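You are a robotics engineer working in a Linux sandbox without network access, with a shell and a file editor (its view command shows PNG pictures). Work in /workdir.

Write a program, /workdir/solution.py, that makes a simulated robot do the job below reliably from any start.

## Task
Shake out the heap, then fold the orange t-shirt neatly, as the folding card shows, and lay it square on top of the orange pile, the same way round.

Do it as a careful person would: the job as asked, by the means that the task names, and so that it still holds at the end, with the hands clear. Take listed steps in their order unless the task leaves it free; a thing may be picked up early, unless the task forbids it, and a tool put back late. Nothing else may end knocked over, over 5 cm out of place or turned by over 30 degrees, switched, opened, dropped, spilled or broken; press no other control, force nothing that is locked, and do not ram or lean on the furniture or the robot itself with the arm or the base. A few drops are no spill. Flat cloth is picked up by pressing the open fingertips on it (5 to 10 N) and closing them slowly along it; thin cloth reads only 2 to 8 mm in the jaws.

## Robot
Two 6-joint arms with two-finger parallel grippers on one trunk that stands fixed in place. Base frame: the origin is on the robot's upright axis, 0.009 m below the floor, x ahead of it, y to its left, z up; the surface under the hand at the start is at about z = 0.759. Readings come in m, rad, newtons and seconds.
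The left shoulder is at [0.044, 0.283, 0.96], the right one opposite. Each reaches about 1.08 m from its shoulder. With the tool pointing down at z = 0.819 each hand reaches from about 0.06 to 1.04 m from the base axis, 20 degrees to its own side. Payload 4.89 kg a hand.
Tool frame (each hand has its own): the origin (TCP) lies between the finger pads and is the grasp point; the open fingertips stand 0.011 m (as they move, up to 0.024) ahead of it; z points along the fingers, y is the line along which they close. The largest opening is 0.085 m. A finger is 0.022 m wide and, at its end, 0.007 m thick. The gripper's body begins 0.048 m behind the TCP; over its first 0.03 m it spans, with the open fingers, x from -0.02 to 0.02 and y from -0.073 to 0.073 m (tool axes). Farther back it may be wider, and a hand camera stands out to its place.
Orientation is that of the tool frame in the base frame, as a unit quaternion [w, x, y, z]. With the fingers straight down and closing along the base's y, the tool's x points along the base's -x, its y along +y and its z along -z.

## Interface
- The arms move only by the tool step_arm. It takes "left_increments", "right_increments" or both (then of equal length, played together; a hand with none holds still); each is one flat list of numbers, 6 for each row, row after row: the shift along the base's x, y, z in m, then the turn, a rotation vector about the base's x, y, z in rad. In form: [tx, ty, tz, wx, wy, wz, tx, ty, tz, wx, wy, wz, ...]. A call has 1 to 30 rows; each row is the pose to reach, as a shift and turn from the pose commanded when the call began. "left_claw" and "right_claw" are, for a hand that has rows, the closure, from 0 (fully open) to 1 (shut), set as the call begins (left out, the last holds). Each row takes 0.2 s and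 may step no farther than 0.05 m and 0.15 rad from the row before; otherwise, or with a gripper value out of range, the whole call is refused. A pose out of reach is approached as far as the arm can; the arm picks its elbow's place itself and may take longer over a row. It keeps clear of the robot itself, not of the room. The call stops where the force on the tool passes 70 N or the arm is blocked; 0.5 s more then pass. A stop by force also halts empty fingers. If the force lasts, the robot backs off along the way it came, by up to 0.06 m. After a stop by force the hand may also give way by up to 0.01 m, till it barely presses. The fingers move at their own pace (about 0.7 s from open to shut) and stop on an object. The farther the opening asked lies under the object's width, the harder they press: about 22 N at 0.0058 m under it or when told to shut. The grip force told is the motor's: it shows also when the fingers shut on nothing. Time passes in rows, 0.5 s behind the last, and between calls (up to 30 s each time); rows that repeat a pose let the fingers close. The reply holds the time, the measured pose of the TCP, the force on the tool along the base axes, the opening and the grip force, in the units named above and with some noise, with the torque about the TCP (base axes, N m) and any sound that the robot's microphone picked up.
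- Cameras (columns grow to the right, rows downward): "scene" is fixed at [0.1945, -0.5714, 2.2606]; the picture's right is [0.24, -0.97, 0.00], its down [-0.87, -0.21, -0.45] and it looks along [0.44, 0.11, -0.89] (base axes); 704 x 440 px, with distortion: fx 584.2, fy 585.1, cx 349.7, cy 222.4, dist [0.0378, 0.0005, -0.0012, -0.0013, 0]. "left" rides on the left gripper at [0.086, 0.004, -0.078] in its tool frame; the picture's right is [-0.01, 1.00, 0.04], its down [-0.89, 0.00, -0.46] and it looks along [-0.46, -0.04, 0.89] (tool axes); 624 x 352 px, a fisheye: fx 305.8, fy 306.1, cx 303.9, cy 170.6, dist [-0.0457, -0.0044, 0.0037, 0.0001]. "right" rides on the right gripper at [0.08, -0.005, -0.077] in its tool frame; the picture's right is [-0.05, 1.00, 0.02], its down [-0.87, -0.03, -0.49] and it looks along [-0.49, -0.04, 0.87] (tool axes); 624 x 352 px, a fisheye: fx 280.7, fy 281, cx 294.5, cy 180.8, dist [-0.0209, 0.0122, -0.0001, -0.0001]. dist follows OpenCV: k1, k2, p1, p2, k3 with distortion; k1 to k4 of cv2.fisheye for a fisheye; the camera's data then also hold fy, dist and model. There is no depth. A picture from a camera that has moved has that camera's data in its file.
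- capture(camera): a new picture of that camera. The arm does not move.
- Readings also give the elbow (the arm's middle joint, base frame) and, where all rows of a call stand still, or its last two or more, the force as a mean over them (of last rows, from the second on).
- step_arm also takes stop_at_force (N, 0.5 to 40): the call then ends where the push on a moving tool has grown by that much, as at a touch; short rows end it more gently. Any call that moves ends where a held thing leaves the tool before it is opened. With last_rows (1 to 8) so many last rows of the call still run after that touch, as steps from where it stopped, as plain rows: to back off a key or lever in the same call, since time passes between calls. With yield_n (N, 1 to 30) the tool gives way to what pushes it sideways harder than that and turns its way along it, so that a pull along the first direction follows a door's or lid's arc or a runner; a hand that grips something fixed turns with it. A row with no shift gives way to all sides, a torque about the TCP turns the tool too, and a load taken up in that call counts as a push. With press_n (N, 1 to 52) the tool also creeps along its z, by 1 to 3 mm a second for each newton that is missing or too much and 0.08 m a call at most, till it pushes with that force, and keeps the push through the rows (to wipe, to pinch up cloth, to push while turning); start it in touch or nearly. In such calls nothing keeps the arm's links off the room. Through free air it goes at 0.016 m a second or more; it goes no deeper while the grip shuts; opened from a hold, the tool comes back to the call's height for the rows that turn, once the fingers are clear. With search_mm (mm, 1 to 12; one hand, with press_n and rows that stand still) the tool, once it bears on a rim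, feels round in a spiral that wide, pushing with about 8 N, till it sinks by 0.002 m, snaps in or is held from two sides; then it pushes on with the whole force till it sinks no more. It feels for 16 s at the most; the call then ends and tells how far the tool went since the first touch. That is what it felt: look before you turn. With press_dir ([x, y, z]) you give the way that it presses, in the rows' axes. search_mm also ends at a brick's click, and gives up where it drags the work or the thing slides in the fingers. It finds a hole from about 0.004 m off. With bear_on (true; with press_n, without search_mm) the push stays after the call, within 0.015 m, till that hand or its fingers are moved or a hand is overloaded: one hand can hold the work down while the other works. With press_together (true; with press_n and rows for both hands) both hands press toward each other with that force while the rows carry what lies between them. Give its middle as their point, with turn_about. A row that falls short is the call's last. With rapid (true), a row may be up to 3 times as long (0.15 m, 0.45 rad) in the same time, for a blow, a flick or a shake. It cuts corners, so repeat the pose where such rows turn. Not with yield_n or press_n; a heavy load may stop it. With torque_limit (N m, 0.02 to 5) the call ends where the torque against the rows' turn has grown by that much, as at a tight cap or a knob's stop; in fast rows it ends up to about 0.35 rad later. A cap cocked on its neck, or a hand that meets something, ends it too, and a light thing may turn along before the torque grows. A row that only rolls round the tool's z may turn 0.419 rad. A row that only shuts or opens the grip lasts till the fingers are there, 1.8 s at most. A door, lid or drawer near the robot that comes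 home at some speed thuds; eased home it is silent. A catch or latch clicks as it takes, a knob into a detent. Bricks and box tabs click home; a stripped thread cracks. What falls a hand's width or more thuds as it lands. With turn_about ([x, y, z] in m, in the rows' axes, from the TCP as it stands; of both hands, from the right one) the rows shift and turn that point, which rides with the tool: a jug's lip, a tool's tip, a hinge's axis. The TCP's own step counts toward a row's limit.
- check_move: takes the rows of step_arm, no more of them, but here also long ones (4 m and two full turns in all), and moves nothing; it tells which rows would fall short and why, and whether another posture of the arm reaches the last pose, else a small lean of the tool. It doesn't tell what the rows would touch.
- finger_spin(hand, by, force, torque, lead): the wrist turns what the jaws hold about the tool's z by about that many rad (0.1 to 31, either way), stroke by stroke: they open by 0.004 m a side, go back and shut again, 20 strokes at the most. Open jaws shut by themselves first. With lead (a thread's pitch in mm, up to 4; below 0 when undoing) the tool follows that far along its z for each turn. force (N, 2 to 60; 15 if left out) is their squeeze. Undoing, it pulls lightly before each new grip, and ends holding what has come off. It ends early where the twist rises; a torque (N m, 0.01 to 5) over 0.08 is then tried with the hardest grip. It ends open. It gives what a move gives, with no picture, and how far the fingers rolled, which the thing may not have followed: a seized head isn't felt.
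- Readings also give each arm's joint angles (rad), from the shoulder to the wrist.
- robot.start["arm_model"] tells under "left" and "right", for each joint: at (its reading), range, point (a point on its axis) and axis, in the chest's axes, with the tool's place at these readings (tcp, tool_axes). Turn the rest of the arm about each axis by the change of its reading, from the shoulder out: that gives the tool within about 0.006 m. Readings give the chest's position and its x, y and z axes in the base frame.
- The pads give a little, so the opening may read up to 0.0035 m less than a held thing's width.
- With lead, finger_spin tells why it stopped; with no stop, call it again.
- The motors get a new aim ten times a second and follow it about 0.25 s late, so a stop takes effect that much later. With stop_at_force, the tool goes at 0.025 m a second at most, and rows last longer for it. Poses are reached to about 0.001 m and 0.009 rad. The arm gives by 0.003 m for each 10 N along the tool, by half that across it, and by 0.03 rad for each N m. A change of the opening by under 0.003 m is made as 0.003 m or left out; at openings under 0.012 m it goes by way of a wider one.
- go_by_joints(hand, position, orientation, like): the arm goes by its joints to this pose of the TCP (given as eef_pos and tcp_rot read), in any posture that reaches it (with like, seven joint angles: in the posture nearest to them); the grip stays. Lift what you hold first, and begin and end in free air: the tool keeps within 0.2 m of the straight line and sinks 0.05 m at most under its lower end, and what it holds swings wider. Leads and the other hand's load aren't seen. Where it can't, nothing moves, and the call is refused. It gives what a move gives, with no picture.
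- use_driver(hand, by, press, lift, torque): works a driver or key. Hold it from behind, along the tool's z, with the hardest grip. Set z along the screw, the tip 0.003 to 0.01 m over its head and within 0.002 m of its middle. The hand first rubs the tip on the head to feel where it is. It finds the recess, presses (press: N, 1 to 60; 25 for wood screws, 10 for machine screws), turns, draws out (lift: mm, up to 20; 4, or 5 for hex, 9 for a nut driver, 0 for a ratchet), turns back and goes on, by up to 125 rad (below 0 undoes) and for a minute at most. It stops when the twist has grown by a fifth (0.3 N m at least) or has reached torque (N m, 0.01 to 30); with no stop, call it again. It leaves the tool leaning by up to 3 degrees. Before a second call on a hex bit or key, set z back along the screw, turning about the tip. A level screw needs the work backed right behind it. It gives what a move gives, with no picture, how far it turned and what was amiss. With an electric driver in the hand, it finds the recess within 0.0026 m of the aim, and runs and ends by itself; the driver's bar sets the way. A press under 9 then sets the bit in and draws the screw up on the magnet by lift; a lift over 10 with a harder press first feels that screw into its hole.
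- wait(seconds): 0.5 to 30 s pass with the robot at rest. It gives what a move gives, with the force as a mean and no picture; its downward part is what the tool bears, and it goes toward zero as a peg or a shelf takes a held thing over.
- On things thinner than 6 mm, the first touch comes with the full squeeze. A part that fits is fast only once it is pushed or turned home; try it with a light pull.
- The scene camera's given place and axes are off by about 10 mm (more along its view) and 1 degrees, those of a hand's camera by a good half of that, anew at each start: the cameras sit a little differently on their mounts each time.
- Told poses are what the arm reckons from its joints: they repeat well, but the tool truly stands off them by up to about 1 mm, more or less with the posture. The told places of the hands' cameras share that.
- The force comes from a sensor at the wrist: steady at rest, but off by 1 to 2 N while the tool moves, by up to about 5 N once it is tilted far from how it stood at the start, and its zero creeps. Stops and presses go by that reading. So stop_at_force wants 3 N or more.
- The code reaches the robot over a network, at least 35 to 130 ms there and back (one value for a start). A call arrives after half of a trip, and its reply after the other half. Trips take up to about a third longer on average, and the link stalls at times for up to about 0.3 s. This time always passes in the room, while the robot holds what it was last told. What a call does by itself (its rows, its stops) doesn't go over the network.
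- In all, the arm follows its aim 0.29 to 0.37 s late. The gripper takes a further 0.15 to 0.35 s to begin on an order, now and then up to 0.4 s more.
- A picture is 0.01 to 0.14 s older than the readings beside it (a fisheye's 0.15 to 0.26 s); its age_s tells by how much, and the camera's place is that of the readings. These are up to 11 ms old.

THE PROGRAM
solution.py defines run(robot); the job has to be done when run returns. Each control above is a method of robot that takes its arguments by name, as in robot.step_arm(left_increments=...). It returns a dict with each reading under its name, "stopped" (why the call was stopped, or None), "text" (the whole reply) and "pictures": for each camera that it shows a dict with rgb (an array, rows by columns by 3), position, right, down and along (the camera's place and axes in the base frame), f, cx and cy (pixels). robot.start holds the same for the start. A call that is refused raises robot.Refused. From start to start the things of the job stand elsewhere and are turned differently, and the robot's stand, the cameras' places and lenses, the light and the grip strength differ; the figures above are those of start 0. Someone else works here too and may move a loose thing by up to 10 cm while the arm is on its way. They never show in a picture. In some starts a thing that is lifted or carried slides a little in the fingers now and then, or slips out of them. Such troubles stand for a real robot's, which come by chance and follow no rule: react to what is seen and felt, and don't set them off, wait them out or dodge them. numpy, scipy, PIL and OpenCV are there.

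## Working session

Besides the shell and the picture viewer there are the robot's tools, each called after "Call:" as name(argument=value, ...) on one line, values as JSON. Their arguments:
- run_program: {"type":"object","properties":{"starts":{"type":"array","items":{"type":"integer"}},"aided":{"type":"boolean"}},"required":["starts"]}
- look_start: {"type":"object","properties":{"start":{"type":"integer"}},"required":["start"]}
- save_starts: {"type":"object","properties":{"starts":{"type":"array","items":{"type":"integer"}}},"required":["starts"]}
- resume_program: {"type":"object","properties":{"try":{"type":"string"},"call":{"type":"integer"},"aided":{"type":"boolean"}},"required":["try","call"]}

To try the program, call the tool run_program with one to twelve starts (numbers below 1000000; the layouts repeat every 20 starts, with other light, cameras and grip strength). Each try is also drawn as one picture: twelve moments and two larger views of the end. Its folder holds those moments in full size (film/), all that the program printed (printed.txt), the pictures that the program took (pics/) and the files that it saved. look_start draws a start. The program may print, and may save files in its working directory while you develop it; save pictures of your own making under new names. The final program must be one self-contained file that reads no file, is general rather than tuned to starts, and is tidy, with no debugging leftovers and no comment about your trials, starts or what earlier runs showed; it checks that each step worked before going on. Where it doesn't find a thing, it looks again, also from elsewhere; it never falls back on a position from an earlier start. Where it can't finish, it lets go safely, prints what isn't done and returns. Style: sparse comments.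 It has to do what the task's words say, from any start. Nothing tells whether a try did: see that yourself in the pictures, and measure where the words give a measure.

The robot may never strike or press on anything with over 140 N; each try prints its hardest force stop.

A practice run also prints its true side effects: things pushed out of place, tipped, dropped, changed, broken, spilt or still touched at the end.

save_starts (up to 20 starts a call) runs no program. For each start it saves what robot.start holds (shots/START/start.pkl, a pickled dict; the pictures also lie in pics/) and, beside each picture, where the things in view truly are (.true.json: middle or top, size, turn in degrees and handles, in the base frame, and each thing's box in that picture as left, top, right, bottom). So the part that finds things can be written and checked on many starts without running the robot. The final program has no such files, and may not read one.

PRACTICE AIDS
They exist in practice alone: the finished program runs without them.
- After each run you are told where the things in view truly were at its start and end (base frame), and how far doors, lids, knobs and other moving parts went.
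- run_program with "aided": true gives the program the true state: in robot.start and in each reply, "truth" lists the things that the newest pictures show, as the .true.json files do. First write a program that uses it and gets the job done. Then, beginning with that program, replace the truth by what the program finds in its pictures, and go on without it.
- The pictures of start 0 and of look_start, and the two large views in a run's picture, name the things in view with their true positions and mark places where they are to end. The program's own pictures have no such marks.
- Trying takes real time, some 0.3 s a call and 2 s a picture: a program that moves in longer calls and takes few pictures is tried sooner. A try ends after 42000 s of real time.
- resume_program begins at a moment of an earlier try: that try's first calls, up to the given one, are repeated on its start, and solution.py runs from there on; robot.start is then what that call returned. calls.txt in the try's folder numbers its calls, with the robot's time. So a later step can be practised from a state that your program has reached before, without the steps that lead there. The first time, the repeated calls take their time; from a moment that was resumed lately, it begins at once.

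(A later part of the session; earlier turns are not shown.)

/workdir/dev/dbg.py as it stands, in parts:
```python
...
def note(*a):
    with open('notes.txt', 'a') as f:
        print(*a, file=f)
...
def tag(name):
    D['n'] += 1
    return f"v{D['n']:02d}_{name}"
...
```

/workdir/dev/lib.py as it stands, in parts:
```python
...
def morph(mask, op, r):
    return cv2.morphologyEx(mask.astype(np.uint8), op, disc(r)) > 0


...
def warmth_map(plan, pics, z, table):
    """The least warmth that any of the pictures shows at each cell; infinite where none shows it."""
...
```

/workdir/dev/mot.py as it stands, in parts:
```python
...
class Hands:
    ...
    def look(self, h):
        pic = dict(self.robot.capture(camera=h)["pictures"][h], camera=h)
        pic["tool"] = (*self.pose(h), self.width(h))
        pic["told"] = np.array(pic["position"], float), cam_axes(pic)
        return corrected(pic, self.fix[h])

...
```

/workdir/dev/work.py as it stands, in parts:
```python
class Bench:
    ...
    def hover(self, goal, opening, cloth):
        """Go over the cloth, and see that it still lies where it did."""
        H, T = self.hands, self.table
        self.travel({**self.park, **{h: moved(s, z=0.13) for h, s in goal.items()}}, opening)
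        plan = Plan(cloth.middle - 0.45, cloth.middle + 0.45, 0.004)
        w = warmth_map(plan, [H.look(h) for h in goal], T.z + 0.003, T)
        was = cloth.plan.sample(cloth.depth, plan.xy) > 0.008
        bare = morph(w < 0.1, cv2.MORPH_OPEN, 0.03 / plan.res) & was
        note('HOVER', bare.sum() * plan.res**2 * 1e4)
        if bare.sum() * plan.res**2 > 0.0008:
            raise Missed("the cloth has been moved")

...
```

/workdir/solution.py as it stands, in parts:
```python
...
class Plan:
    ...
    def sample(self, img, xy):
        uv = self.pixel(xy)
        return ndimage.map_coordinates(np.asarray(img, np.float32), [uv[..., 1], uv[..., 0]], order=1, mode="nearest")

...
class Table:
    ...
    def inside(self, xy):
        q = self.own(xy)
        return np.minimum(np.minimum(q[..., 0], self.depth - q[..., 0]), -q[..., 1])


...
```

```bash
cd /workdir/dev && cat reach.py dbg.py cam.py
```

```text
LEAN = 0.6
BITE = 0.018


class Reach:
    """Shares paths between the hands so that the arms get along them with the least strain."""

    def __init__(self, hands, table):
        self.hands, self.table = hands, table

    def grip(self, xy, height, inward, lean=0.0):
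        """A state with the jaws closing along inward, and the fingers leaning that way."""
        return state(xy, self.table.z + height, heading(inward) - np.pi / 2, lean * np.asarray(inward))

    def strain(self, h, s):
        arm = self.hands.arm[h]
        real = arm.within_reach(s)
        q = arm.posture(real)
        forced, height = np.linalg.norm(real - s), s[2] - self.table.z
        if height < 0.002:
            cost = 6 * abs((real - s)[4:] @ left_of(toward(s[3]))) + 2 * forced
        elif height < 0.07:
            cost = 0.6 * forced**2
        else:
            cost = max(0, np.linalg.norm(real[4:]) - 0.7)
        lowest = min(min(a[2], b[2]) - r for a, b, r in q["links"][:-2])
        limits = self.table.z + 0.01 - lowest, 0.01 - q["spare"], -0.01 - q["room"], 0.3 * (abs(q["roll"]) - 2.9)
        return cost + 30 * sum(max(0, v) for v in limits)

    def alone(self, h, way, camera=(-1.0, 0.0)):
        """The path with its yaw turned by the half turns that suit this hand: (strain, path)."""
        options = []
        for k in range(-3, 4):
            turned = np.array(way) + [0, 0, 0, k * np.pi, 0, 0]
            if abs(turned[:, 3].mean() - heading(turned[:, :2].mean(0) - self.hands.arm[h].base[:2])) < np.pi:
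                facing = np.array([np.cos(turned[0, 3]), np.sin(turned[0, 3])]) @ camera
                options.append((sum(self.strain(h, s) for s in turned) + 0.1 * (facing + np.linalg.norm(camera)), turned))
        return min(options, key=lambda o: o[0])

    def together(self, left, right):
        """Legs for both hands, leaning apart as far as the arms need: (strain, legs)."""
        H = self.hands
        across = unit(left[0][:2] - right[0][:2])
        near = 30 if np.linalg.norm(left[0][:2] - right[0][:2]) < 0.2 else 1
        own = {h: self.alone(h, way, near * SIDE[h] * across) for h, way in zip(HANDS, (left, right))}
        total, legs = own["left"][0] + own["right"][0], []
        for a, b in zip(own["left"][1], own["right"][1]):
            tilt, best = np.r_[0, 0, 0, 0, unit(a[:2] - b[:2])], None
            for apart in (0, 0.08, 0.16, 0.24, 0.32):
                leg = {"left": a - apart * tilt, "right": b + apart * tilt}
                lack = max(0, 0.025 - H.gap(leg))
                if best is None or 0.5 * apart + 30 * lack < best[0]:
                    best = 0.5 * apart + 30 * lack, leg
                if lack == 0:
                    break
            total += best[0]
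            legs.append(best[1])
        return total, legs

    def share(self, one, other):
        return min(self.together(one, other), self.together(other, one), key=lambda o: o[0])

    def wrench(self, legs):
        """Strain on an edge held in both hands: how far the fingers tilt along it, and how near the arms come."""
        H = self.hands
        tilts = [H.arm[h].within_reach(s)[4:] @ toward(s[3]) for leg in legs for h, s in leg.items()]
        return 4 * max(0, np.abs(tilts).max() - 0.2) + 60 * max(0, 0.02 - H.least_gap(legs[1:], legs[0], 4))

    def pick_up(self, packet, floor, side, clear):
        """The path that takes one end of a packet's fold and raises it until the packet hangs."""
        up, hang = packet.axes[:, 0], packet.length - BITE
        first = packet.at(BITE - 0.003, side * (packet.width / 2 - 0.028))
        return [self.grip(first, floor, up, 0.2), self.grip(first + 0.6 * hang * up, floor + 0.75 * hang, up),
                self.grip(first + 0.85 * hang * up, clear + hang + 0.04, up)]

    def lay_down(self, packet, floor, side, clear):
        """The path that lays a hanging packet, collar first, and draws the hand out."""
        hang = packet.length - BITE
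        return [self.grip(packet.at(BITE + u, side * (packet.width / 2 - 0.028)), height, packet.axes[:, 0], lean) for u, height, lean in
                ((hang + 0.035, clear + hang + 0.04, 0), (hang + 0.02, floor + hang, 0), (0.055, floor + 0.06, LEAN / 2), (0, floor + 0.012, LEAN))]

    def turn_over(self, packet, floor, goal, top):
        """Legs that lift a packet by its fold and lay it at the goal, the other face up: (strain, legs)."""
        turn, ways = wrap(goal.angle + np.pi - packet.angle), []
        for side in (1, -1):
            up = self.pick_up(packet, floor, side, max(floor, top))
            ways.append(up + [np.r_[s[:3], up[0][3] + turn, s[4:]] for s in self.lay_down(goal, top, -side, max(floor, top))])
        strain, legs = self.share(*ways)
        return strain + self.wrench(legs), legs

    def flip(self, point, inward, line, floor, lean):
        """The path that takes an edge over the line (a point and a direction) to its mirror image."""
        across = left_of(line[1])
        distance = (line[0] - point) @ across
        turn = wrap(heading(2 * (inward @ across) * across - inward) - heading(inward))
        way = []
        for t in np.linspace(0, 1, 5):
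            height = 0.75 * abs(distance) * (1 - abs(2 * t - 1) ** 1.5) + floor * t
            s = self.grip(point + 2 * t * distance * across, height, inward)
            way.append(s + np.r_[0, 0, 0, t * turn, -lean * t**2 * turn2(t * turn) @ inward])
        return way


class Bed:
    """A place to lay the shirt: u from its hem, v across; with way -1 the hands change sides."""

    def __init__(self, reach, origin, angle, way):
        self.reach, self.origin, self.axes, self.way = reach, origin, turn2(angle), way

    def at(self, u, v):
        return self.origin + self.axes @ [u, v]

    def held(self, u, height, half, lean=0.0):
        return [self.reach.grip(self.at(u, SIDE[h] * self.way * half), height, self.axes[:, 0], lean) for h in HANDS]

    def strain(self, limit):
        """Strain of laying the shirt here and of folding it, counted until it passes the limit."""
        R, (up, across) = self.reach, self.axes.T
        lay = [self.held(0.47, 0.42, 0.14), self.held(0.2, 0.17, 0.14), self.held(0.02, 0.015, 0.14, LEAN)]
        if self.way > 0:
            lay += [self.held(0.02, 0.08, 0.22), self.held(0.28, 0, 0.14)]
        total = R.together(*zip(*lay))[0]
        folds = [[((0.02, s * 0.135), -s * across, (self.at(0, s * 0.085), up)),
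                  ((0.32, s * 0.21), -s * across, (self.at(0, s * 0.085), up))] for s in (1, -1)]
        folds.append([((0.025, s * 0.05), up, (self.at(0.2, 0), across)) for s in (1, -1)])
        for grips in folds:
            if total < limit:
                total += R.share(*(R.flip(self.at(*p), inward, line, 0.015, LEAN)[::2] for p, inward, line in grips))[0]
        return total


def choose_bed(reach, way, pile):
    T, beds, least = reach.table, [], np.inf
    for turn in np.radians([0, -10, 10, -20, 20, -30, 30]):
        for depth in (0.38, 0.34, 0.42, 0.3, 0.46, 0.26):
            for side in (-0.32, -0.28, -0.36, -0.24):
                a = T.angle + turn + (np.pi if way < 0 else 0)
                bed = Bed(reach, T.base((depth, side)) - turn2(a) @ [0.21, 0], a, way)
                outline = resample(OUTLINE, 0.03) @ bed.axes.T + bed.origin
                room = min(T.inside(outline).min(), pile.beyond(outline).min() - 0.05, T.depth - 0.1 - T.own(outline)[:, 0].max())
                bed.cost = 0.2 * abs(turn) + 800 * max(0, 0.05 - room) ** 2
                if bed.cost < least:
                    bed.cost += bed.strain(least - bed.cost)
                    least = min(least, bed.cost)
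                    beds.append(bed)
    return min(beds, key=lambda b: b.cost)


def push_point(skew, turn, distance):
    """How far left of its side's middle a pile is pushed to go at this skew and turn on the way."""
    return -0.075**2 * turn / distance - 0.095 * np.tan(skew)


def choose_station(reach, pile, top):
    """Where both hands can lay a packet on the pile: as near to its place as they allow."""
    T, places = reach.table, [(0, pile)]
    for side, skew, turn, d in product((np.pi / 2, np.pi, -np.pi / 2), (0, -0.2, 0.2, -0.4, 0.4), np.arange(-4, 3) * 0.3, np.arange(0.06, 0.5, 0.06)):
        way, aside = toward(pile.angle + turn / 2 + side + skew), push_point(skew, turn, d)
        if way @ T.axes[:, 1] > 0.5 and abs(aside) < 0.045:
            places.append((0.5 + 1.5 * d + 0.4 * abs(turn) + 150 * aside**2, pile.placed(pile.middle + d * way, pile.angle + turn)))
    best = np.inf, pile
    for cost, place in sorted(places, key=lambda p: p[0]):
        if cost >= best[0]:
            break
        swept = np.vstack([place.corners, place.on_arc(pile, 0.5).corners])
        if place is pile or min(T.inside(swept).min(), T.depth - 0.18 - T.own(swept)[:, 0].max()) > 0.02:
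            strain, legs = reach.together(*(reach.lay_down(place, top, side, top) for side in (1, -1)))
            upright = sum(max(0, 0.45 - reach.hands.arm[h].within_reach(s)[4:] @ pile.axes[:, 0]) for h, s in legs[-1].items())
            best = min(best, (cost + strain + reach.wrench(legs) + 3 * upright, place), key=lambda b: b[0])
    return best[1]


def choose_berth(reach, packet, pile, station, top):
    """Where and how the packet should lie, out of the pile's way, to be turned over onto it."""
    T, places = reach.table, []
    lane = np.vstack([pile.edge + t * (station.middle - pile.middle) for t in np.linspace(0, 1, 9)])
    for depth in np.arange(0.17, T.depth - 0.25, 0.06):
        for side in np.arange(-0.16, -0.6, -0.06):
            middle = T.base((depth, side))
            cost = np.linalg.norm(middle - packet.middle) + 100 * max(0, 0.19 - np.linalg.norm(lane - middle, axis=1).min())
            for angle in np.radians(np.arange(60, 241, 20)):
                turns = 0.4 * abs(wrap(angle - packet.angle)) + 0.2 * abs(wrap(station.angle + np.pi - angle))
                places.append((cost + turns, middle, angle))
    strain, legs = reach.together(*(reach.lay_down(station, top, side, top) for side in (1, -1)))
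    least, best = strain + reach.wrench(legs), (np.inf, packet)
    for cost, middle, angle in sorted(places, key=lambda p: p[0]):
        if cost < best[0]:
            place = packet.placed(middle, angle)
            if cost + reach.together(*(reach.pick_up(place, 0, side, top)[::2] for side in (-1, 1)))[0] < best[0]:
                best = min(best, (cost + reach.turn_over(place, 0, station, top)[0] - least, place), key=lambda b: b[0])
    return best[1]


import time, pickle, traceback
np.set_printoptions(precision=3, suppress=True, linewidth=200)
T0 = time.time()
D = dict(n=0, truth=None, pile=None)
def note(*a):
    with open('notes.txt', 'a') as f:
        print(*a, file=f)
def truth(A, name='orange t-shirt'):
    for t in (A.now.get('truth') or []):
        if t['name'] == name:
            return t
def say(A, s):
    t = truth(A)
    extra = [l[:150] for l in A.now['text'].split('\n') if not l.startswith(('time_s', 'left_', 'right_', 'chest', 'head', 'left joints', 'right joints'))]
    note('==', s, 'real', round(time.time() - T0), 'sim', A.now['time_s'], *[x for h in HANDS for x in (h[0].upper(), A.pose(h)[0] + TIP * A.pose(h)[1][:, 2], A.width(h), A.force(h))], extra or '')
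    if t and 'own_corners' in t:
        note('     own', np.array(t['own_corners']).tolist(), 'neck', t['neck'], 'open', t['lies_open'], 'top', t['top_z'])
def tag(name):
    D['n'] += 1
    return f"v{D['n']:02d}_{name}"
def slim(pics):
    return [{k: v for k, v in p.items() if k != 'usable'} for p in pics]
def keep(J, name, pics, z, cloth):
    t = tag(name)
    say(J.hands, f'view {t} area {cloth and round(cloth.area, 4)} print {cloth and round(cloth.print * 1e6)}')
    pickle.dump(dict(pics=slim(pics), z=z, truth=truth(J.hands), all=J.hands.now.get('truth'), at=dict(J.hands.at), **(dict(c=(cloth.edge.min(0) + cloth.edge.max(0)) / 2, lines=[cloth.edge]) if cloth else {})), open(t + '.pkl', 'wb'))
def snap(J, name, cams=HANDS):
    t = tag(name)
    for c in cams:
        cv2.imwrite(f'{t}_{c}.jpg', np.asarray(J.hands.robot.capture(camera=c)['pictures'][c]['rgb'], np.uint8)[..., ::-1])
def overtime(J):
    if time.time() - T0 > 4200:
        raise RuntimeError('overtime')
def verdict(J):
    ts = J.hands.now.get('truth') or []
    t, P = truth(J.hands), [p for p in ts if p['name'].startswith('folded') and 'corners' in p]
    if t and P:
        p = max(P, key=lambda p: p['top_z']); c = np.array(p['corners'])[:, :2]
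        e = [c[(i + 1) % 4] - c[i] for i in range(4)]
        u = unit(max(e[0] - e[2], e[1] - e[3], key=np.linalg.norm)); u *= np.sign(u @ (np.array(t['neck'][:2]) - t['centre'][:2]))
        own = lambda q: np.round(1000 * (np.array(q)[..., :2] - c.mean(0)) @ turn2(heading(u))).astype(int).tolist()
        note('VERDICT pile', p['centre'], round(np.degrees(heading(u))), own(c), 'under', [own(q['centre']) for q in P], 'shirt', own(t['corners']), 'neck', own(t['neck']), 'top', round(1000 * (t['top_z'] - p['top_z'])))
def final(J):
    H = J.hands; pics = []; middle = (J.home or J.pile).middle; z = J.table.z + J.top + 0.02
    for d in np.array(((-0.06, 0), (0, -0.07), (0.06, 0), (0, 0.07))):
        pics.append(J.look_from(moved(H.facing("right", np.r_[middle, z], 0.3, 0, [-0.25, 0] - 3 * d), d)))
    keep(J, 'placed', pics, z, None)
    J.travel({"right": H.facing("right", np.r_[middle, z - 0.02], 0.3, -1.5, (0, -0.7))})
    snap(J, 'side', ('right',))
from itertools import product

import cv2
import numpy as np
from scipy import ndimage, optimize
from scipy.spatial import cKDTree
from scipy.spatial.transform import Rotation as Rot


def cam_axes(pic):
    return np.array([pic["right"], pic["down"], pic["along"]], float)


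def project(pic, pts):
    q = (np.asarray(pts, float) - np.asarray(pic["position"], float)) @ cam_axes(pic).T
    d = np.asarray(pic.get("dist", np.zeros(5)), float)
    if pic.get("model") == "fisheye":
        r = np.hypot(q[..., 0], q[..., 1]) + 1e-12
        t = np.arctan2(r, q[..., 2])
        s = t * (1 + d[0] * t**2 + d[1] * t**4 + d[2] * t**6 + d[3] * t**8) / r
        x, y, ok = q[..., 0] * s, q[..., 1] * s, t < 1.3
    else:
        z = np.maximum(q[..., 2], 1e-6)
        a, b = q[..., 0] / z, q[..., 1] / z
        r2 = np.minimum(a * a + b * b, 9.0)
        k = 1 + d[0] * r2 + d[1] * r2**2 + d[4] * r2**3
        x = a * k + 2 * d[2] * a * b + d[3] * (r2 + 2 * a * a)
        y = b * k + d[2] * (r2 + 2 * b * b) + 2 * d[3] * a * b
        ok = (q[..., 2] > 0.02) & (r2 < 3.0)
    uv = np.stack([pic["f"] * x + pic["cx"], pic.get("fy", pic["f"]) * y + pic["cy"]], -1)
    return np.where(ok[..., None], uv, -1e4)


def rays(pic, uv):
    uv = np.asarray(uv, float).reshape(-1, 1, 2)
    K = np.array([[pic["f"], 0, pic["cx"]], [0, pic.get("fy", pic["f"]), pic["cy"]], [0, 0, 1]], float)
    d = np.asarray(pic.get("dist", np.zeros(5)), float)
    if pic.get("model") == "fisheye":
        n = cv2.fisheye.undistortPoints(uv, K, d[:4])
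    else:
        n = cv2.undistortPoints(uv, K, d)
    v = np.c_[n.reshape(-1, 2), np.ones(len(uv))] @ cam_axes(pic)
    return v / np.linalg.norm(v, axis=1, keepdims=True)
```

```bash
cd /workdir/dev && cat see.py pile.py fake.py res.py ex.sh last.sh b.sh
```

```text
class Plan:
    """A level grid on which pictures are drawn from above: +x is up, +y is to the left."""

    def __init__(self, lo, hi, res):
        self.hi, self.res = np.asarray(hi, float), res
        n = np.round((self.hi - lo) / res).astype(int)
        self.shape = tuple(n)
        self.xy = self.hi - res * np.stack(np.meshgrid(np.arange(n[0]), np.arange(n[1]), indexing="ij"), -1)

    def pixel(self, xy):
        return ((self.hi - np.asarray(xy)) / self.res)[..., ::-1]

    def place(self, uv):
        return self.hi - self.res * np.asarray(uv, float)[..., ::-1]

    def sample(self, img, xy):
        uv = self.pixel(xy)
        return ndimage.map_coordinates(np.asarray(img, np.float32), [uv[..., 1], uv[..., 0]], order=1, mode="nearest")

    def fill(self, polygon):
        m = np.zeros(self.shape, np.uint8)
        cv2.fillPoly(m, [np.round(self.pixel(polygon) * 16).astype(np.int32)], 1, shift=4)
        return m > 0

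    def draw(self, pic, z):
        """The picture as it falls on height z, and how far each cell lies inside its usable part."""
        uv = project(pic, np.dstack([self.xy, np.broadcast_to(z, self.shape)])).astype(np.float32)
        rgb = cv2.remap(np.asarray(pic["rgb"], np.float32), uv[..., 0], uv[..., 1], cv2.INTER_LINEAR)
        return rgb, cv2.remap(usable(pic), uv[..., 0], uv[..., 1], cv2.INTER_LINEAR)

    def outline(self, mask):
        found = cv2.findContours(mask.astype(np.uint8), cv2.RETR_EXTERNAL, cv2.CHAIN_APPROX_NONE)[0]
        return self.place(max(found, key=cv2.contourArea)[:, 0])


def disc(r):
    r = max(1, int(round(r)))
    return cv2.getStructuringElement(cv2.MORPH_ELLIPSE, (2 * r + 1, 2 * r + 1))


def morph(mask, op, r):
    return cv2.morphologyEx(mask.astype(np.uint8), op, disc(r)) > 0


def usable(pic):
    """Pixel distance from the picture's rim and from the hand's own fingers."""
    if "usable" not in pic:
        h, w = pic["rgb"].shape[:2]
        ok = np.zeros((h, w), np.uint8)
        ok[2:-2, 2:-2] = 1
        if pic.get("model") == "fisheye":
            v, u = np.mgrid[:h, :w]
            ok[np.hypot(u - pic["cx"], v - pic["cy"]) > 1.03 * pic["f"]] = 0
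        if "tool" in pic:
            p, R, width = pic["tool"]
            for s in (-1, 1):
                for a, b, x, near, far in ((width / 2 - 0.006, width / 2 + 0.018, 0.017, -0.03, tip_ahead(width) + 0.006),
                                           (min(width / 2, 0.02), 0.075, 0.025, -0.06, tip_ahead(width) - 0.04)):
                    box = np.array([[i, s * j, k] for i in (-x, x) for j in (a, b) for k in (near, far)])
                    uv = project(pic, p + box @ R.T)
                    uv = uv[uv[:, 0] > -1e3]
                    if len(uv) > 2:
                        cv2.fillConvexPoly(ok, cv2.convexHull(uv.astype(np.int32)), 0)
        pic["usable"] = cv2.distanceTransform(ok, cv2.DIST_L2, 3)
    return pic["usable"]


def balanced(rgb, where):
    """Colours relative to the bare table top."""
    px = rgb[where]
    px = px[px.min(1) >= np.percentile(px.min(1), 55)]
    return rgb / np.maximum(np.median(px, 0), 1)


def warmth(c):
    return (c[..., 0] - c[..., 2]) / (c[..., 0] + c[..., 2] + 0.04)


def redness(c):
    return (c[..., 0] - c[..., 1]) / (c[..., 0] + c[..., 1] + 0.04)


def turn2(a):
    return np.array([[np.cos(a), -np.sin(a)], [np.sin(a), np.cos(a)]])


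class Table:
    """The top's own frame: depth from its front edge, and y from its left edge (negative on the top)."""

    def __init__(self, pics, z):
        plan = Plan((0.1, -0.9), (1.25, 0.8), 0.004)
        views = {}
        for pic in pics:
            rgb, w = plan.draw(pic, z)
            ahead = (w > 3) & (np.linalg.norm(plan.xy - (0.6, -0.25), axis=-1) < 0.25)
            c = cv2.GaussianBlur(balanced(rgb, ahead), (0, 0), 0.8)
            light = np.clip(np.log(c[..., 2] + 0.02) - 2 * np.abs(warmth(c)), -0.6, 0.1)
            views.setdefault(pic["camera"], []).append(np.where(w > 3, light, np.nan))

        def profile(pts, score):
            per_camera = []
            for lights in views.values():
                s = np.concatenate([score(plan.sample(light, pts)) for light in lights], 1)
                seen = np.isfinite(s)
                per_camera.append(np.where(seen, s, 0).sum(1) / (seen.sum(1) + 20))
            return np.min([ndimage.maximum_filter1d(s, 5) for s in per_camera], 0) + 0.3 * np.mean(per_camera, 0)

        step = lambda v: np.clip(np.roll(v, -2, 0) - np.roll(v, 2, 0), -0.4, 0.4)
        groove = lambda v: np.clip(np.roll(v, -7, 0) + np.roll(v, 7, 0) - 2 * v, -0.1, 0.1)
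        mesh = lambda a, b: np.stack(np.meshgrid(a, b, indexing="ij"), -1)
        xs, ys = np.arange(0.14, 0.48, 0.004), np.arange(0.7, -0.3, -0.004)
        best = None
        for a in np.radians(np.arange(-16, 16.1, 1.0)):
            side = profile(mesh(ys, np.arange(0.4, 0.85, 0.008))[..., ::-1] @ turn2(a).T, step)[3:-3]
            left = ys[3 + side.argmax()]
            front = profile(mesh(xs, left - np.arange(0.03, 0.7, 0.008)) @ turn2(a).T, step)[3:-3]
            if best is None or side.max() + front.max() > best[0]:
                best = side.max() + front.max(), min(side.max(), front.max()), a, xs[3 + front.argmax()], left
        _, self.contrast, self.angle, front, left = best
        self.axes, self.z = turn2(self.angle), z
        self.corner = self.axes @ [front, left]
        ds = np.arange(0.62, 0.92, 0.004)
        back = profile(self.base(mesh(ds, -np.arange(0.03, 0.6, 0.008))), groove)[8:-8]
        self.depth = ds[8 + back.argmax()]

    def base(self, q):
        return self.corner + np.asarray(q, float) @ self.axes.T

    def own(self, xy):
        return (np.asarray(xy, float)[..., :2] - self.corner) @ self.axes

    def inside(self, xy):
        q = self.own(xy)
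        return np.minimum(np.minimum(q[..., 0], self.depth - q[..., 0]), -q[..., 1])


def mosaic(plan, pics, z, table):
    total, weight = np.zeros((*plan.shape, 3), np.float32), np.zeros(plan.shape, np.float32)
    top = table.inside(plan.xy) > 0.01
    for pic in pics:
        rgb, w = plan.draw(pic, z)
        if (top & (w > 2)).sum() < 200:
            continue
        slant = np.linalg.norm(plan.xy - pic["position"][:2], axis=-1) / (pic["position"][2] - z)
        w = np.clip((w - 1.5) / 12, 0, 1) * (np.exp(-14 * slant) + 1e-12)
        total += (balanced(rgb, top & (w > 0)) * w[..., None]).astype(np.float32)
        weight += w
    return total / np.maximum(weight, 1e-30)[..., None], weight > 0


def orange_blobs(plan, colour, where):
    """Patches of orange cloth, largest first, each with its print (the pale marks within it)."""
    c = cv2.GaussianBlur(colour, (0, 0), 0.8)
    w, r = warmth(c), redness(c)
    hue = where & (w > 0.15) & (r < 0.8 * w) & (r > 0.1 * w)
    if hue.sum() < 50:
        return []
    strong = hue & (w + r > 0.72 * np.percentile((w + r)[hue], 70))
    strong = morph(ndimage.binary_fill_holes(morph(strong, cv2.MORPH_OPEN, 0.005 / plan.res)), cv2.MORPH_OPEN, 0.02 / plan.res)
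    labels, n = ndimage.label(strong)
    blobs = []
    for k in range(1, n + 1):
        m = labels == k
        if m.sum() * plan.res**2 > 0.008:
            core = morph(m, cv2.MORPH_ERODE, 0.02 / plan.res)
            pale = core & (w < 0.6 * np.median(w[m]))
            blobs.append(dict(mask=m, area=m.sum() * plan.res**2, middle=plan.xy[m].mean(0), tone=np.median((w + r)[m]),
                              print=pale.sum() * plan.res**2))
    return sorted(blobs, key=lambda b: -b["area"])


def print_image(plan, pic, z):
    """How pale each cell is next to the orange cloth round it: 0 on cloth, about 1 on the print."""
    rgb, w = plan.draw(pic, z)
    pale = rgb[..., 2] / (rgb[..., 0] + 5)
    low, high = np.percentile(pale, (35, 97))
    return np.clip((pale - low) / (high - low + 1e-6), 0, 1.2).astype(np.float32), w.min() > 1


def on_level(pic, uv, z):
    d = rays(pic, uv)
    return pic["position"] + d * ((z - pic["position"][2]) / d[:, 2:])


def calibrate(pics, middle):
    """Mount correction that makes all views agree on the pile's print, and the print's place."""
    plan = Plan(middle[:2] - 0.062, middle[:2] + 0.062, 0.001)
    window = np.clip((0.062 - np.linalg.norm(plan.xy - middle[:2], axis=-1)) / 0.01, 0, 1).astype(np.float32)
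    views = [(pic, img) for pic in pics for img, whole in [print_image(plan, pic, middle[2])] if whole]
    if len(views) < 4:
        return None
    views.sort(key=lambda v: v[0]["position"][2])
    marks = plan.pixel(middle[:2] + 0.025 * np.array([[1, 0], [0, 1], [-1, 0], [0, -1]]))
    seen = []
    for pic, img in views:
        match = cv2.matchTemplate(np.pad(img * window, 25), views[0][1] * window, cv2.TM_CCOEFF)
        warp = np.c_[np.eye(2), np.array(cv2.minMaxLoc(match)[3]) - 25].astype(np.float32)
        try:
            score, warp = cv2.findTransformECC(views[0][1], img, warp, cv2.MOTION_EUCLIDEAN, (3, 60, 1e-5), (window > 0.5).astype(np.uint8), 5)
        except cv2.error:
            continue
        if score > 0.7:
            xy = plan.place(marks @ warp[:, :2].T + warp[:, 2])
            seen.append((pic, project(pic, np.c_[xy, np.full(4, middle[2])])))
    if len(seen) < 4:
        return None

    def misfit(v):
        xy = np.array([on_level(corrected(pic, v[:6]), uv, v[6])[:, :2] for pic, uv in seen])
        return np.r_[(xy - xy.mean(0)).ravel() / 0.0006, v[:3] / 0.004, v[3:6] / 0.008, (v[6] - middle[2]) / 0.003]

    fit = optimize.least_squares(misfit, np.r_[np.zeros(6), middle[2]], loss="soft_l1", x_scale=0.01)
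    return fit.x[:6], fit.x[6], 0.0006 * np.sqrt(np.mean(fit.fun[:-7] ** 2))
"""Kinematic stand-in for the robot, to catch crashes and over-long rows before a real try."""
import sys, os, pickle, runpy, numpy as np, cv2
from scipy.spatial.transform import Rotation as Rot
sys.path.insert(0,'/workdir/dev')
from util import *
import cam
class Fake:
    class Refused(Exception): pass
    def __init__(s, k):
        s.start=pickle.load(open(f'/workdir/shots/{k}/start.pkl','rb')); s.now={a:b for a,b in s.start.items() if a!='pictures'}
        s.P=withtool(pics(f'005_start{k}')[3:],k); s.t=0
        s.mount={}
        for h in ('left','right'):
            p,R=s.pose(h); q=s.start['pictures'][h]; s.mount[h]=R.T@(q['position']-p),R.T@cam.cam_axes(q).T
        import lib
        s.plan=lib.Plan((0,-1.3),(1.3,0.9),0.002); s.T=T=lib.Table(s.P,0.75); s.n=0
        s.tex=(np.clip(lib.mosaic(s.plan,s.P,0.755,T)[0]*200,0,255)).astype(np.uint8)
    def pose(s,h):
        w,x,y,z=s.now[h+'_tcp_rot']; return np.array(s.now[h+'_eef_pos']),Rot.from_quat([x,y,z,w]).as_matrix()
    def step_arm(s,**a):
        if any(s.now[h+'_grip_width']<0.005 and a.get(h+'_claw',1)<0.9 for h in ('left','right')): s.stage()
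        s.now=dict(s.now,stopped=None,text=''); g=3 if a.get('rapid') else 1
        for h in ('left','right'):
            if h+'_increments' not in a:
                assert h+'_claw' not in a; continue
            r=np.array(a[h+'_increments']).reshape(-1,6); assert 1<=len(r)<=30
            rr=np.vstack([np.zeros(6),r]); assert np.linalg.norm(np.diff(rr[:,:3],axis=0),axis=1).max()<=0.05*g
            Q=Rot.from_rotvec(rr[:,3:]); assert (Q[1:]*Q[:-1].inv()).magnitude().max()<=0.15*g
            p,R=s.pose(h); p=p+r[-1,:3]; x,y,z,w=(Q[-1]*Rot.from_matrix(R)).as_quat()
            if 'stop_at_force' in a and p[2]>1: p=p-0.85*r[-1,:3]
            if 'stop_at_force' in a: p[2]=max(p[2],0.779); s.now['stopped']='force'
            s.now[h+'_eef_pos']=list(p); s.now[h+'_tcp_rot']=[w,x,y,z]
            if h+'_claw' in a: s.now[h+'_grip_width']=max(0.004,0.085*(1-a[h+'_claw']))
            n=len(r)
        s.t+=0.2*n+0.6; s.now['time_s']=round(s.t,1)
        return s.now
    def stage(s):
        import lib
        s.n+=1; T=s.T
        q=T.own(s.plan.xy); free=(q[...,0]>0.01)&(q[...,0]<T.depth-0.01)&(q[...,1]<-0.005)&(q[...,1]>-0.58)
        s.tex[free]=200
        O=lib.OUTLINE.copy()
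        if s.n==1: O=O*[-1,1]+[0.32,0]; O[:,0]=np.maximum(O[:,0],0)
        if s.n>=3: O[:,1]=np.maximum(O[:,1],-0.088)
        if s.n>=4: O[:,1]=np.minimum(O[:,1],0.088)
        if s.n>=5: O[:,0]=np.maximum(O[:,0],0.2)
        if s.n<6: s.tex[s.plan.fill(T.base(O+[0.1,-0.27]))]=(180,100,30)
    def wait(s,seconds): return s.now
    def check_move(s,**a): return dict(text='')
    def capture(s,camera):
        q=dict(s.start['pictures'][camera])
        if camera!='scene':
            p,R=s.pose(camera); mp,mR=s.mount[camera]; q['position']=p+R@mp; q['right'],q['down'],q['along']=(R@mR).T
            v,u=np.mgrid[:352,:624]; d=cam.rays(q,np.dstack([u,v])).reshape(352,624,3)
            xy=q['position'][:2]+d[...,:2]*((0.755-q['position'][2])/np.minimum(d[...,2:],-1e-3))
            uv=s.plan.pixel(xy).astype(np.float32); q['rgb']=cv2.remap(s.tex,np.ascontiguousarray(uv[...,0]),np.ascontiguousarray(uv[...,1]),cv2.INTER_LINEAR)
        return dict(pictures={camera:q})
if __name__=='__main__':
    os.makedirs('/tmp/fake',exist_ok=True); os.system('rm -f /tmp/fake/*'); F=Fake(int(sys.argv[1])); os.chdir('/tmp/fake')
    runpy.run_path('/workdir/solution.py')['run'](F); print('sim',F.t)
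"""res.py RUN LAYOUT exp.py : solution.py that picks up a try with its survey embedded."""
import sys
from util import *
from lib import *
run,k,exp=sys.argv[1:4]
S,T=survey(run); st=pickle.load(open(f'/workdir/shots/{k}/start.pkl','rb'))
fix,top,_=calibrate(S['calib'],S['pile'])
c=S['pile'][:2]; plan=Plan(c-0.17,c+0.17,0.001)
C=find_cloth(plan,[corrected(S['calib'][i],fix) for i in (1,2,6)],top-0.005,T,True)
B=Box(C,heading(C.middle-plan.xy[C.pale].mean(0)))
mount={p['camera']:(p['tool'][1].T@(p['told'][0]-p['tool'][0]),p['tool'][1].T@p['told'][1].T) for p in S['pics']}
def plain(o):
    if isinstance(o,np.ndarray): return 'np.array(%r)'%o.round(6).tolist()
    if isinstance(o,dict): return '{'+','.join(f'{k!r}:{plain(v)}' for k,v in o.items())+'}'
    if isinstance(o,(tuple,list)): return '['+','.join(map(plain,o))+']'
    return repr(float(o))
state=plain(dict(table=vars(T),fix=fix,top=top-T.z,pile=[B.middle,B.angle,B.length,B.width],mount=mount,arm={h:vars(Arm(st['arm_model'][h],np.array(st['chest position']))) for h in HANDS}))
src=''.join(open(f).read() for f in ('lib.py','dbg.py','work.py','job.py'))+f'''
SAVED = {state}
def make(cls, d):
    o = cls.__new__(cls); vars(o).update(d); return o
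def run(robot):
    H = make(Hands, dict(robot=robot, now=robot.start, arm={{h: make(Arm, SAVED['arm'][h]) for h in HANDS}}, at={{h: np.zeros(6) for h in HANDS}}, aim={{}}, mount=SAVED['mount'], fix=dict(left=np.zeros(6), right=SAVED['fix'])))
    for h in HANDS: H.resync(h)
    T = make(Table, SAVED['table'])
    Hands.__new__ = lambda *a: H; Hands.__init__ = lambda *a: None
    J = Job(robot); vars(J).update(table=T, pile=Rect(*SAVED['pile']), top=SAVED['top'], reach=Reach(H, T), around=T.base((0.36, -0.3)), shaken=True)
    J.park = {{"left": state((0.42, max(T.base((0.2, 0))[1] + 0.16, 0.25)), 1.0, -0.8), "right": state((0.45, min(-0.4, T.base((0.2, -0.7))[1])), 1.1, 0.5)}}
    try:
        experiment(J, H, T, robot)
    except Exception:
        note(traceback.format_exc()); print(traceback.format_exc()[-400:])
'''+open(exp).read()
open('../solution.py','w').write(src); compile(src,'s','exec'); os.system('date')
# ex.sh file "dict(...)"
cd /workdir/dev; (cat $1; echo "P = $2") > /tmp/exp.py; python3 res.py ${RUN:-009_start21} ${LAY:-1} /tmp/exp.py
cd /workdir/dev; date; R=$(ls ../runs | tail -${1:-1}); python3 notes.py $R | sed "s#\[{.*}\]##"; for r in $R; do grep -A12 Traceback ../runs/$r/notes.txt; done; python3 show.py $R
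cd /workdir/dev; ./mk.sh cam.py mot.py see.py pile.py shape.py reach.py dbg.py work.py job.py; sh mklib.sh
```

```bash
cd /workdir/dev && sh b.sh && time python3 fake.py 1; cut -c1-220 /tmp/fake/notes.txt | tail -60
```

```text
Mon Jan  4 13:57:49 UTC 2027
 opening, cloth)
    ~~~~~~~~~~^^^^^^^^^^^^^^^^^^^^^^^^^^^^
  File "/workdir/solution.py", line 1120, in hover
    raise Missed("the cloth has been moved")
<run_path>.Missed: the cloth has been moved

sim 97.99999999999999
blobs [(array([ 0.439, -0.509]), np.float64(0.0057), np.float32(0.74)), (array([0.742, 0.013]), np.float64(0.0), np.float32(0.67))] 0.3785994951541607
== view v01_box area 0.0348 print 6498 real 1 sim 15.2 L [0.42  0.397 1.   ] 0.085 [0. 0. 0.] R [ 0.576 -0.443  1.054] 0.085 [0. 0. 0.] ['']
BOX [ 0.441 -0.516] 0.04043445735247966 [0.199 0.175] 0.006384549635517822 0.9946906440771037 print 38.002500000000005
== view v02_box area 0.0407 print 7418 real 1 sim 37.2 L [0.42  0.397 1.   ] 0.085 [0. 0. 0.] R [ 0.572 -0.459  1.054] 0.085 [0. 0. 0.] ['']
BOX [ 0.448 -0.523] 0.03902663837134343 [0.215 0.19 ] 0.006567037318502819 0.9953723432075382 print 45.2475
TOP 0.0336555187537636 rms 0.0004451655846568051
== view v03_view area 0.0256 print 0 real 2 sim 43.0 L [0.42  0.397 1.   ] 0.085 [0. 0. 0.] R [ 0.765 -0.07   1.136] 0.085 [0. 0. 0.] ['']
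hems []
BED 1 0.30931755422220253 [0.403 0.029] -0.3665191429188092
strain 0.07681007306305201
HOVER 0.0
== press real 4 sim 48.6 L [0.728 0.109 0.761] 0.027999999999999997 [0. 0. 0.] R [ 0.8   -0.077  0.761] 0.027999999999999997 [0. 0. 0.] ['']
== shut real 4 sim 49.4 L [0.728 0.109 0.761] 0.004 [0. 0. 0.] R [ 0.8   -0.077  0.761] 0.004 [0. 0. 0.] ['']
== spread 0.237 real 4 sim 54.2 L [0.681 0.056 1.277] 0.004 [0. 0. 0.] R [ 0.592 -0.177  1.277] 0.004 [0. 0. 0.] ['']
== laid real 4 sim 62.0 L [0.464 0.132 0.773] 0.004 [0. 0. 0.] R [ 0.379 -0.089  0.774] 0.004 [0. 0. 0.] ['']
== released real 4 sim 64.2 L [0.422 0.148 0.903] 0.022 [0. 0. 0.] R [ 0.337 -0.073  0.904] 0.022 [0. 0. 0.] ['']
== view v04_view area 0.1137 print 0 real 5 sim 71.4 L [0.42  0.397 1.   ] 0.085 [0. 0. 0.] R [ 0.283 -0.218  1.136] 0.085 [0. 0. 0.] ['']
FIT 0.017672190242944665 0.0028300600051876816
== view v05_view area 0.1184 print 0 real 5 sim 74.4 L [0.42  0.397 1.   ] 0.085 [0. 0. 0.] R [0.514 0.049 1.136] 0.085 [0. 0. 0.] ['']
follow 0.0034868286832592786
strain 0.006376895007168027
HOVER 41.120000000000005
MISSED
== view v06_view area 0.118 print 0 real 5 sim 84.2 L [0.42  0.397 1.   ] 0.085 [0. 0. 0.] R [0.516 0.047 1.136] 0.085 [0. 0. 0.] ['']
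follow 0.003476715423966504
strain 0.00638730459482828
HOVER 36.48
MISSED
== view v07_view area 0.1185 print 0 real 5 sim 94.0 L [0.42  0.397 1.   ] 0.085 [0. 0. 0.] R [0.516 0.046 1.136] 0.085 [0. 0. 0.] ['']
follow 0.0032077573216361
strain 0.006350209225390502
HOVER 41.120000000000005
Traceback (most recent call last):
  File "/workdir/solution.py", line 1453, in run
    job.work()
    ~~~~~~~~^^
  File "/workdir/solution.py", line 1433, in work
    again(self.fold_side, fit, side)
    ~~~~~^^^^^^^^^^^^^^^^^^^^^^^^^^^
  File "/workdir/solution.py", line 1446, in again
    return step(*args)
  File "/workdir/solution.py", line 1365, in fold_side
    self.fold(cloth, grips, (a, along), 0.013 if side > 0 else 0.01, 0.003)
    ~~~~~~~~~^^^^^^^^^^^^^^^^^^^^^^^^^^^^^^^^^^^^^^^^^^^^^^^^^^^^^^^^^^^^^^
  File "/workdir/solution.py", line 1351, in fold
    self.pinch(legs[0], cloth, PINCH, True, thick)
    ~~~~~~~~~~^^^^^^^^^^^^^^^^^^^^^^^^^^^^^^^^^^^^
  File "/workdir/solution.py", line 1130, in pinch
    self.hover(over(0.02), opening, cloth)
    ~~~~~~~~~~^^^^^^^^^^^^^^^^^^^^^^^^^^^^
  File "/workdir/solution.py", line 1120, in hover
    raise Missed("the cloth has been moved")
<run_path>.Missed: the cloth has been moved

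real	0m6.651s
user	0m8.877s
sys	0m0.153s
```

```bash
cd /workdir/dev && python3 - <<'E'
import re
s=open('work.py').read()
s=s.replace("""        w = warmth_map(plan, [H.look(h) for h in goal], T.z + 0.003, T)
""","""        pics = [H.look(h) for h in goal]
        w = warmth_map(plan, pics, T.z + 0.003, T)
""")
s=s.replace("""        note('HOVER', bare.sum() * plan.res**2 * 1e4)
""","""        hovered(self, pics, plan, w, was, bare)
""")
open('work.py','w').write(s)
s=open('dbg.py').read()
s+='''def hovered(J, pics, plan, w, was, bare):
    t = tag('hover'); note('HOVER', t, round(bare.sum() * plan.res**2 * 1e4, 1))
    img = np.dstack([np.where(np.isfinite(w), np.clip(w * 400, 0, 255), 60)] * 3).astype(np.uint8); img[was & ~morph(was, cv2.MORPH_ERODE, 1)] = (0, 255, 0); img[bare] = (0, 0, 255)
    cv2.imwrite(t + '.jpg', np.hstack([cv2.resize(img, (352, 352))] + [np.asarray(p['rgb'], np.uint8)[..., ::-1] for p in pics]))
'''
open('dbg.py','w').write(s)
E
sh b.sh; python3 fake.py 1 >/dev/null; ls /tmp/fake; python3 -c "
import cv2,glob,numpy as np
f=sorted(glob.glob('/tmp/fake/*hover.jpg'))[:2]
cv2.imwrite('/workdir/pics/a.png',np.vstack([cv2.imread(x) for x in f]))"
```

```text
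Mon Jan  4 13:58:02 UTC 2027
notes.txt
survey.pkl
v01_box.pkl
v02_box.pkl
v03_view.pkl
v04_hover.jpg
v05_view.pkl
v06_view.pkl
v07_hover.jpg
v08_view.pkl
v09_hover.jpg
v10_view.pkl
v11_hover.jpg
```

View /workdir/pics/a.png

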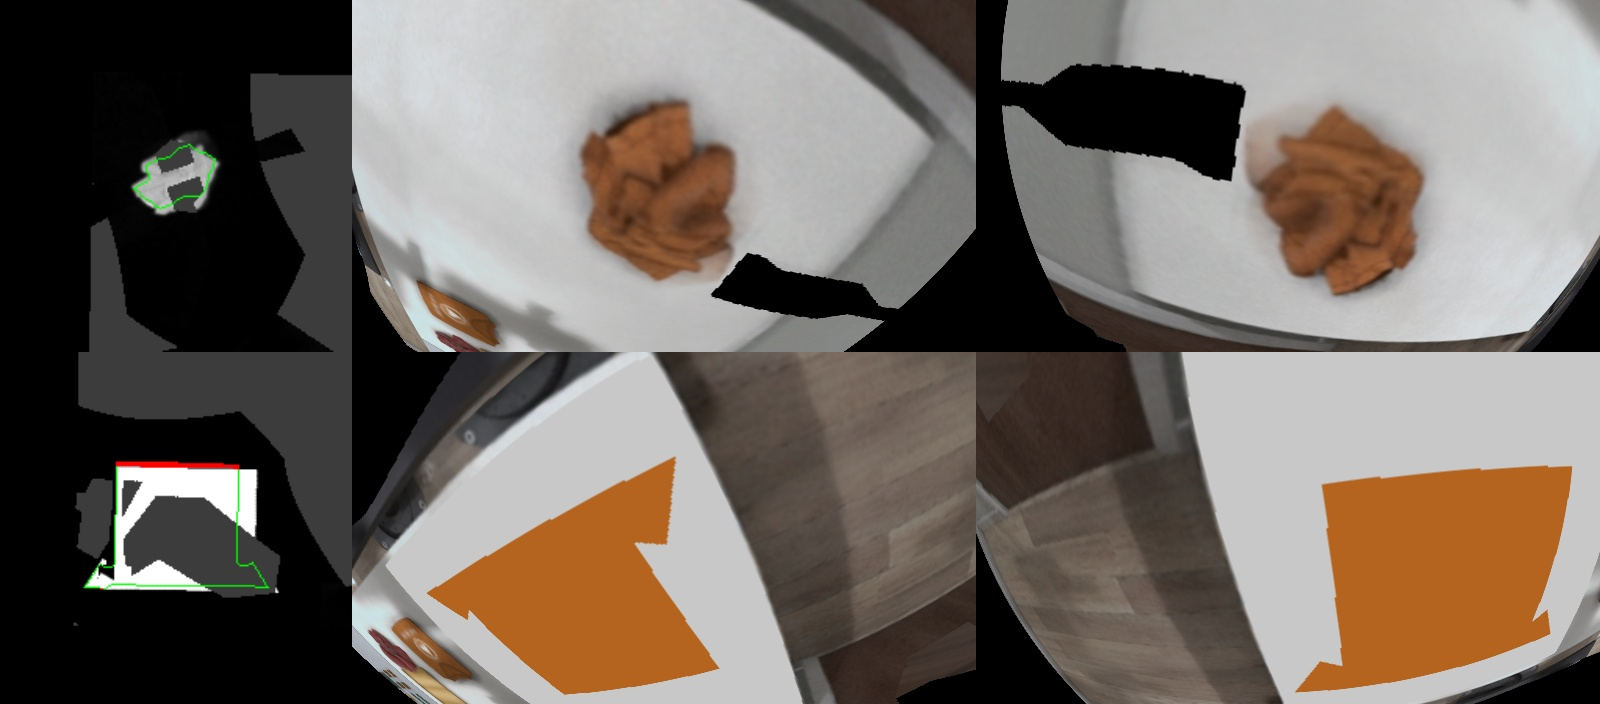

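```bash
cd /workdir/dev && python3 - <<'E'
s=open('fake.py').read()
s=s.replace("runpy.run_path('/workdir/solution.py')['run'](F); print('sim',F.t)","G={}; exec(compile(open('/workdir/solution.py').read(),'/workdir/solution.py','exec'),G); G['calibrate']=lambda *a:(np.zeros(6),0.79,0); G['run'](F); print('sim',F.t)")
open('fake.py','w').write(s)
s=open('work.py').read()
s=s.replace("""        was = cloth.plan.sample(cloth.depth, plan.xy) > 0.008
""","""        near = np.min([np.linalg.norm(plan.xy - pic["position"][:2], axis=-1) for pic in pics], 0) < 0.3
        was = near & (cloth.plan.sample(cloth.depth, plan.xy) > 0.012) & (T.inside(plan.xy) > 0.01)
""")
open('work.py','w').write(s)
E
sh b.sh; python3 fake.py 1; cut -c1-200 /tmp/fake/notes.txt | tail -42
```

```text
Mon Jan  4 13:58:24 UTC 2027
on.py", line 1448, in again
    return step(*args)
  File "/workdir/solution.py", line 1369, in fold_side
    raise Trouble("the first side is not folded in")
Trouble: the first side is not folded in

sim 98.80000000000001
blobs [(array([ 0.439, -0.509]), np.float64(0.0057), np.float32(0.74)), (array([0.742, 0.013]), np.float64(0.0), np.float32(0.67))] 0.3785994951541607
== view v01_box area 0.0348 print 6498 real 1 sim 15.2 L [0.42  0.397 1.   ] 0.085 [0. 0. 0.] R [ 0.576 -0.443  1.054] 0.085 [0. 0. 0.] ['']
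BOX [ 0.441 -0.516] 0.04043445735247966 [0.199 0.175] 0.006384549635517822 0.9946906440771037 print 38.002500000000005
== view v02_box area 0.0349 print 6404 real 1 sim 37.2 L [0.42  0.397 1.   ] 0.085 [0. 0. 0.] R [ 0.572 -0.459  1.054] 0.085 [0. 0. 0.] ['']
BOX [ 0.442 -0.516] 0.04658380895223617 [0.201 0.176] 0.006036074707428091 0.9872886741357961 print 38.519999999999996
TOP 0.03485947590331806 rms 0
== view v03_view area 0.0273 print 0 real 2 sim 41.6 L [0.42  0.397 1.   ] 0.085 [0. 0. 0.] R [0.796 0.077 1.136] 0.085 [0. 0. 0.] ['']
hems []
BED 1 0.30931755422220253 [0.403 0.029] -0.3665191429188092
strain 0.07191158317346807
HOVER v04_hover 0.0
== press real 4 sim 47.2 L [0.726 0.107 0.761] 0.027999999999999997 [0. 0. 0.] R [ 0.79  -0.081  0.761] 0.027999999999999997 [0. 0. 0.] ['']
== shut real 4 sim 48.0 L [0.726 0.107 0.761] 0.004 [0. 0. 0.] R [ 0.79  -0.081  0.761] 0.004 [0. 0. 0.] ['']
== spread 0.237 real 4 sim 52.6 L [0.681 0.056 1.277] 0.004 [0. 0. 0.] R [ 0.592 -0.177  1.277] 0.004 [0. 0. 0.] ['']
== laid real 4 sim 60.4 L [0.464 0.132 0.773] 0.004 [0. 0. 0.] R [ 0.379 -0.089  0.774] 0.004 [0. 0. 0.] ['']
== released real 4 sim 62.6 L [0.422 0.148 0.903] 0.022 [0. 0. 0.] R [ 0.337 -0.073  0.904] 0.022 [0. 0. 0.] ['']
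== view v05_view area 0.1095 print 0 real 4 sim 69.8 L [0.42  0.397 1.   ] 0.085 [0. 0. 0.] R [ 0.287 -0.22   1.136] 0.085 [0. 0. 0.] ['']
FIT 0.01703645087651795 0.0025380619044681977
== view v06_view area 0.1097 print 0 real 5 sim 72.8 L [0.42  0.397 1.   ] 0.085 [0. 0. 0.] R [0.509 0.042 1.136] 0.085 [0. 0. 0.] ['']
follow 0.0020611800056733257
strain 0.006286675939891151
HOVER v07_hover 0.0
== press real 5 sim 85.8 L [0.628 0.097 0.758] 0.027999999999999997 [0. 0. 0.] R [0.331 0.177 0.758] 0.027999999999999997 [0. 0. 0.] ['']
== shut real 5 sim 86.6 L [0.628 0.097 0.758] 0.004 [0. 0. 0.] R [0.331 0.177 0.758] 0.004 [0. 0. 0.] ['']
== laid real 5 sim 90.6 L [ 0.624 -0.001  0.777] 0.004 [0. 0. 0.] R [ 0.322 -0.057  0.777] 0.004 [0. 0. 0.] ['']
== released real 5 sim 92.8 L [ 0.622 -0.046  0.907] 0.022 [0. 0. 0.] R [ 0.341 -0.097  0.907] 0.022 [0. 0. 0.] ['']
== view v08_view area 0.1416 print 0 real 5 sim 98.8 L [0.42  0.397 1.002] 0.085 [0. 0. 0.] R [0.509 0.041 1.138] 0.085 [0. 0. 0.] ['']
follow 0.014803346166425013
Traceback (most recent call last):
  File "/workdir/solution.py", line 1459, in run
    job.work()
    ~~~~~~~~^^
  File "/workdir/solution.py", line 1439, in work
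    again(self.fold_side, fit, side)
    ~~~~~^^^^^^^^^^^^^^^^^^^^^^^^^^^
  File "/workdir/solution.py", line 1448, in again
    return step(*args)
  File "/workdir/solution.py", line 1369, in fold_side
    raise Trouble("the first side is not folded in")
Trouble: the first side is not folded in
```

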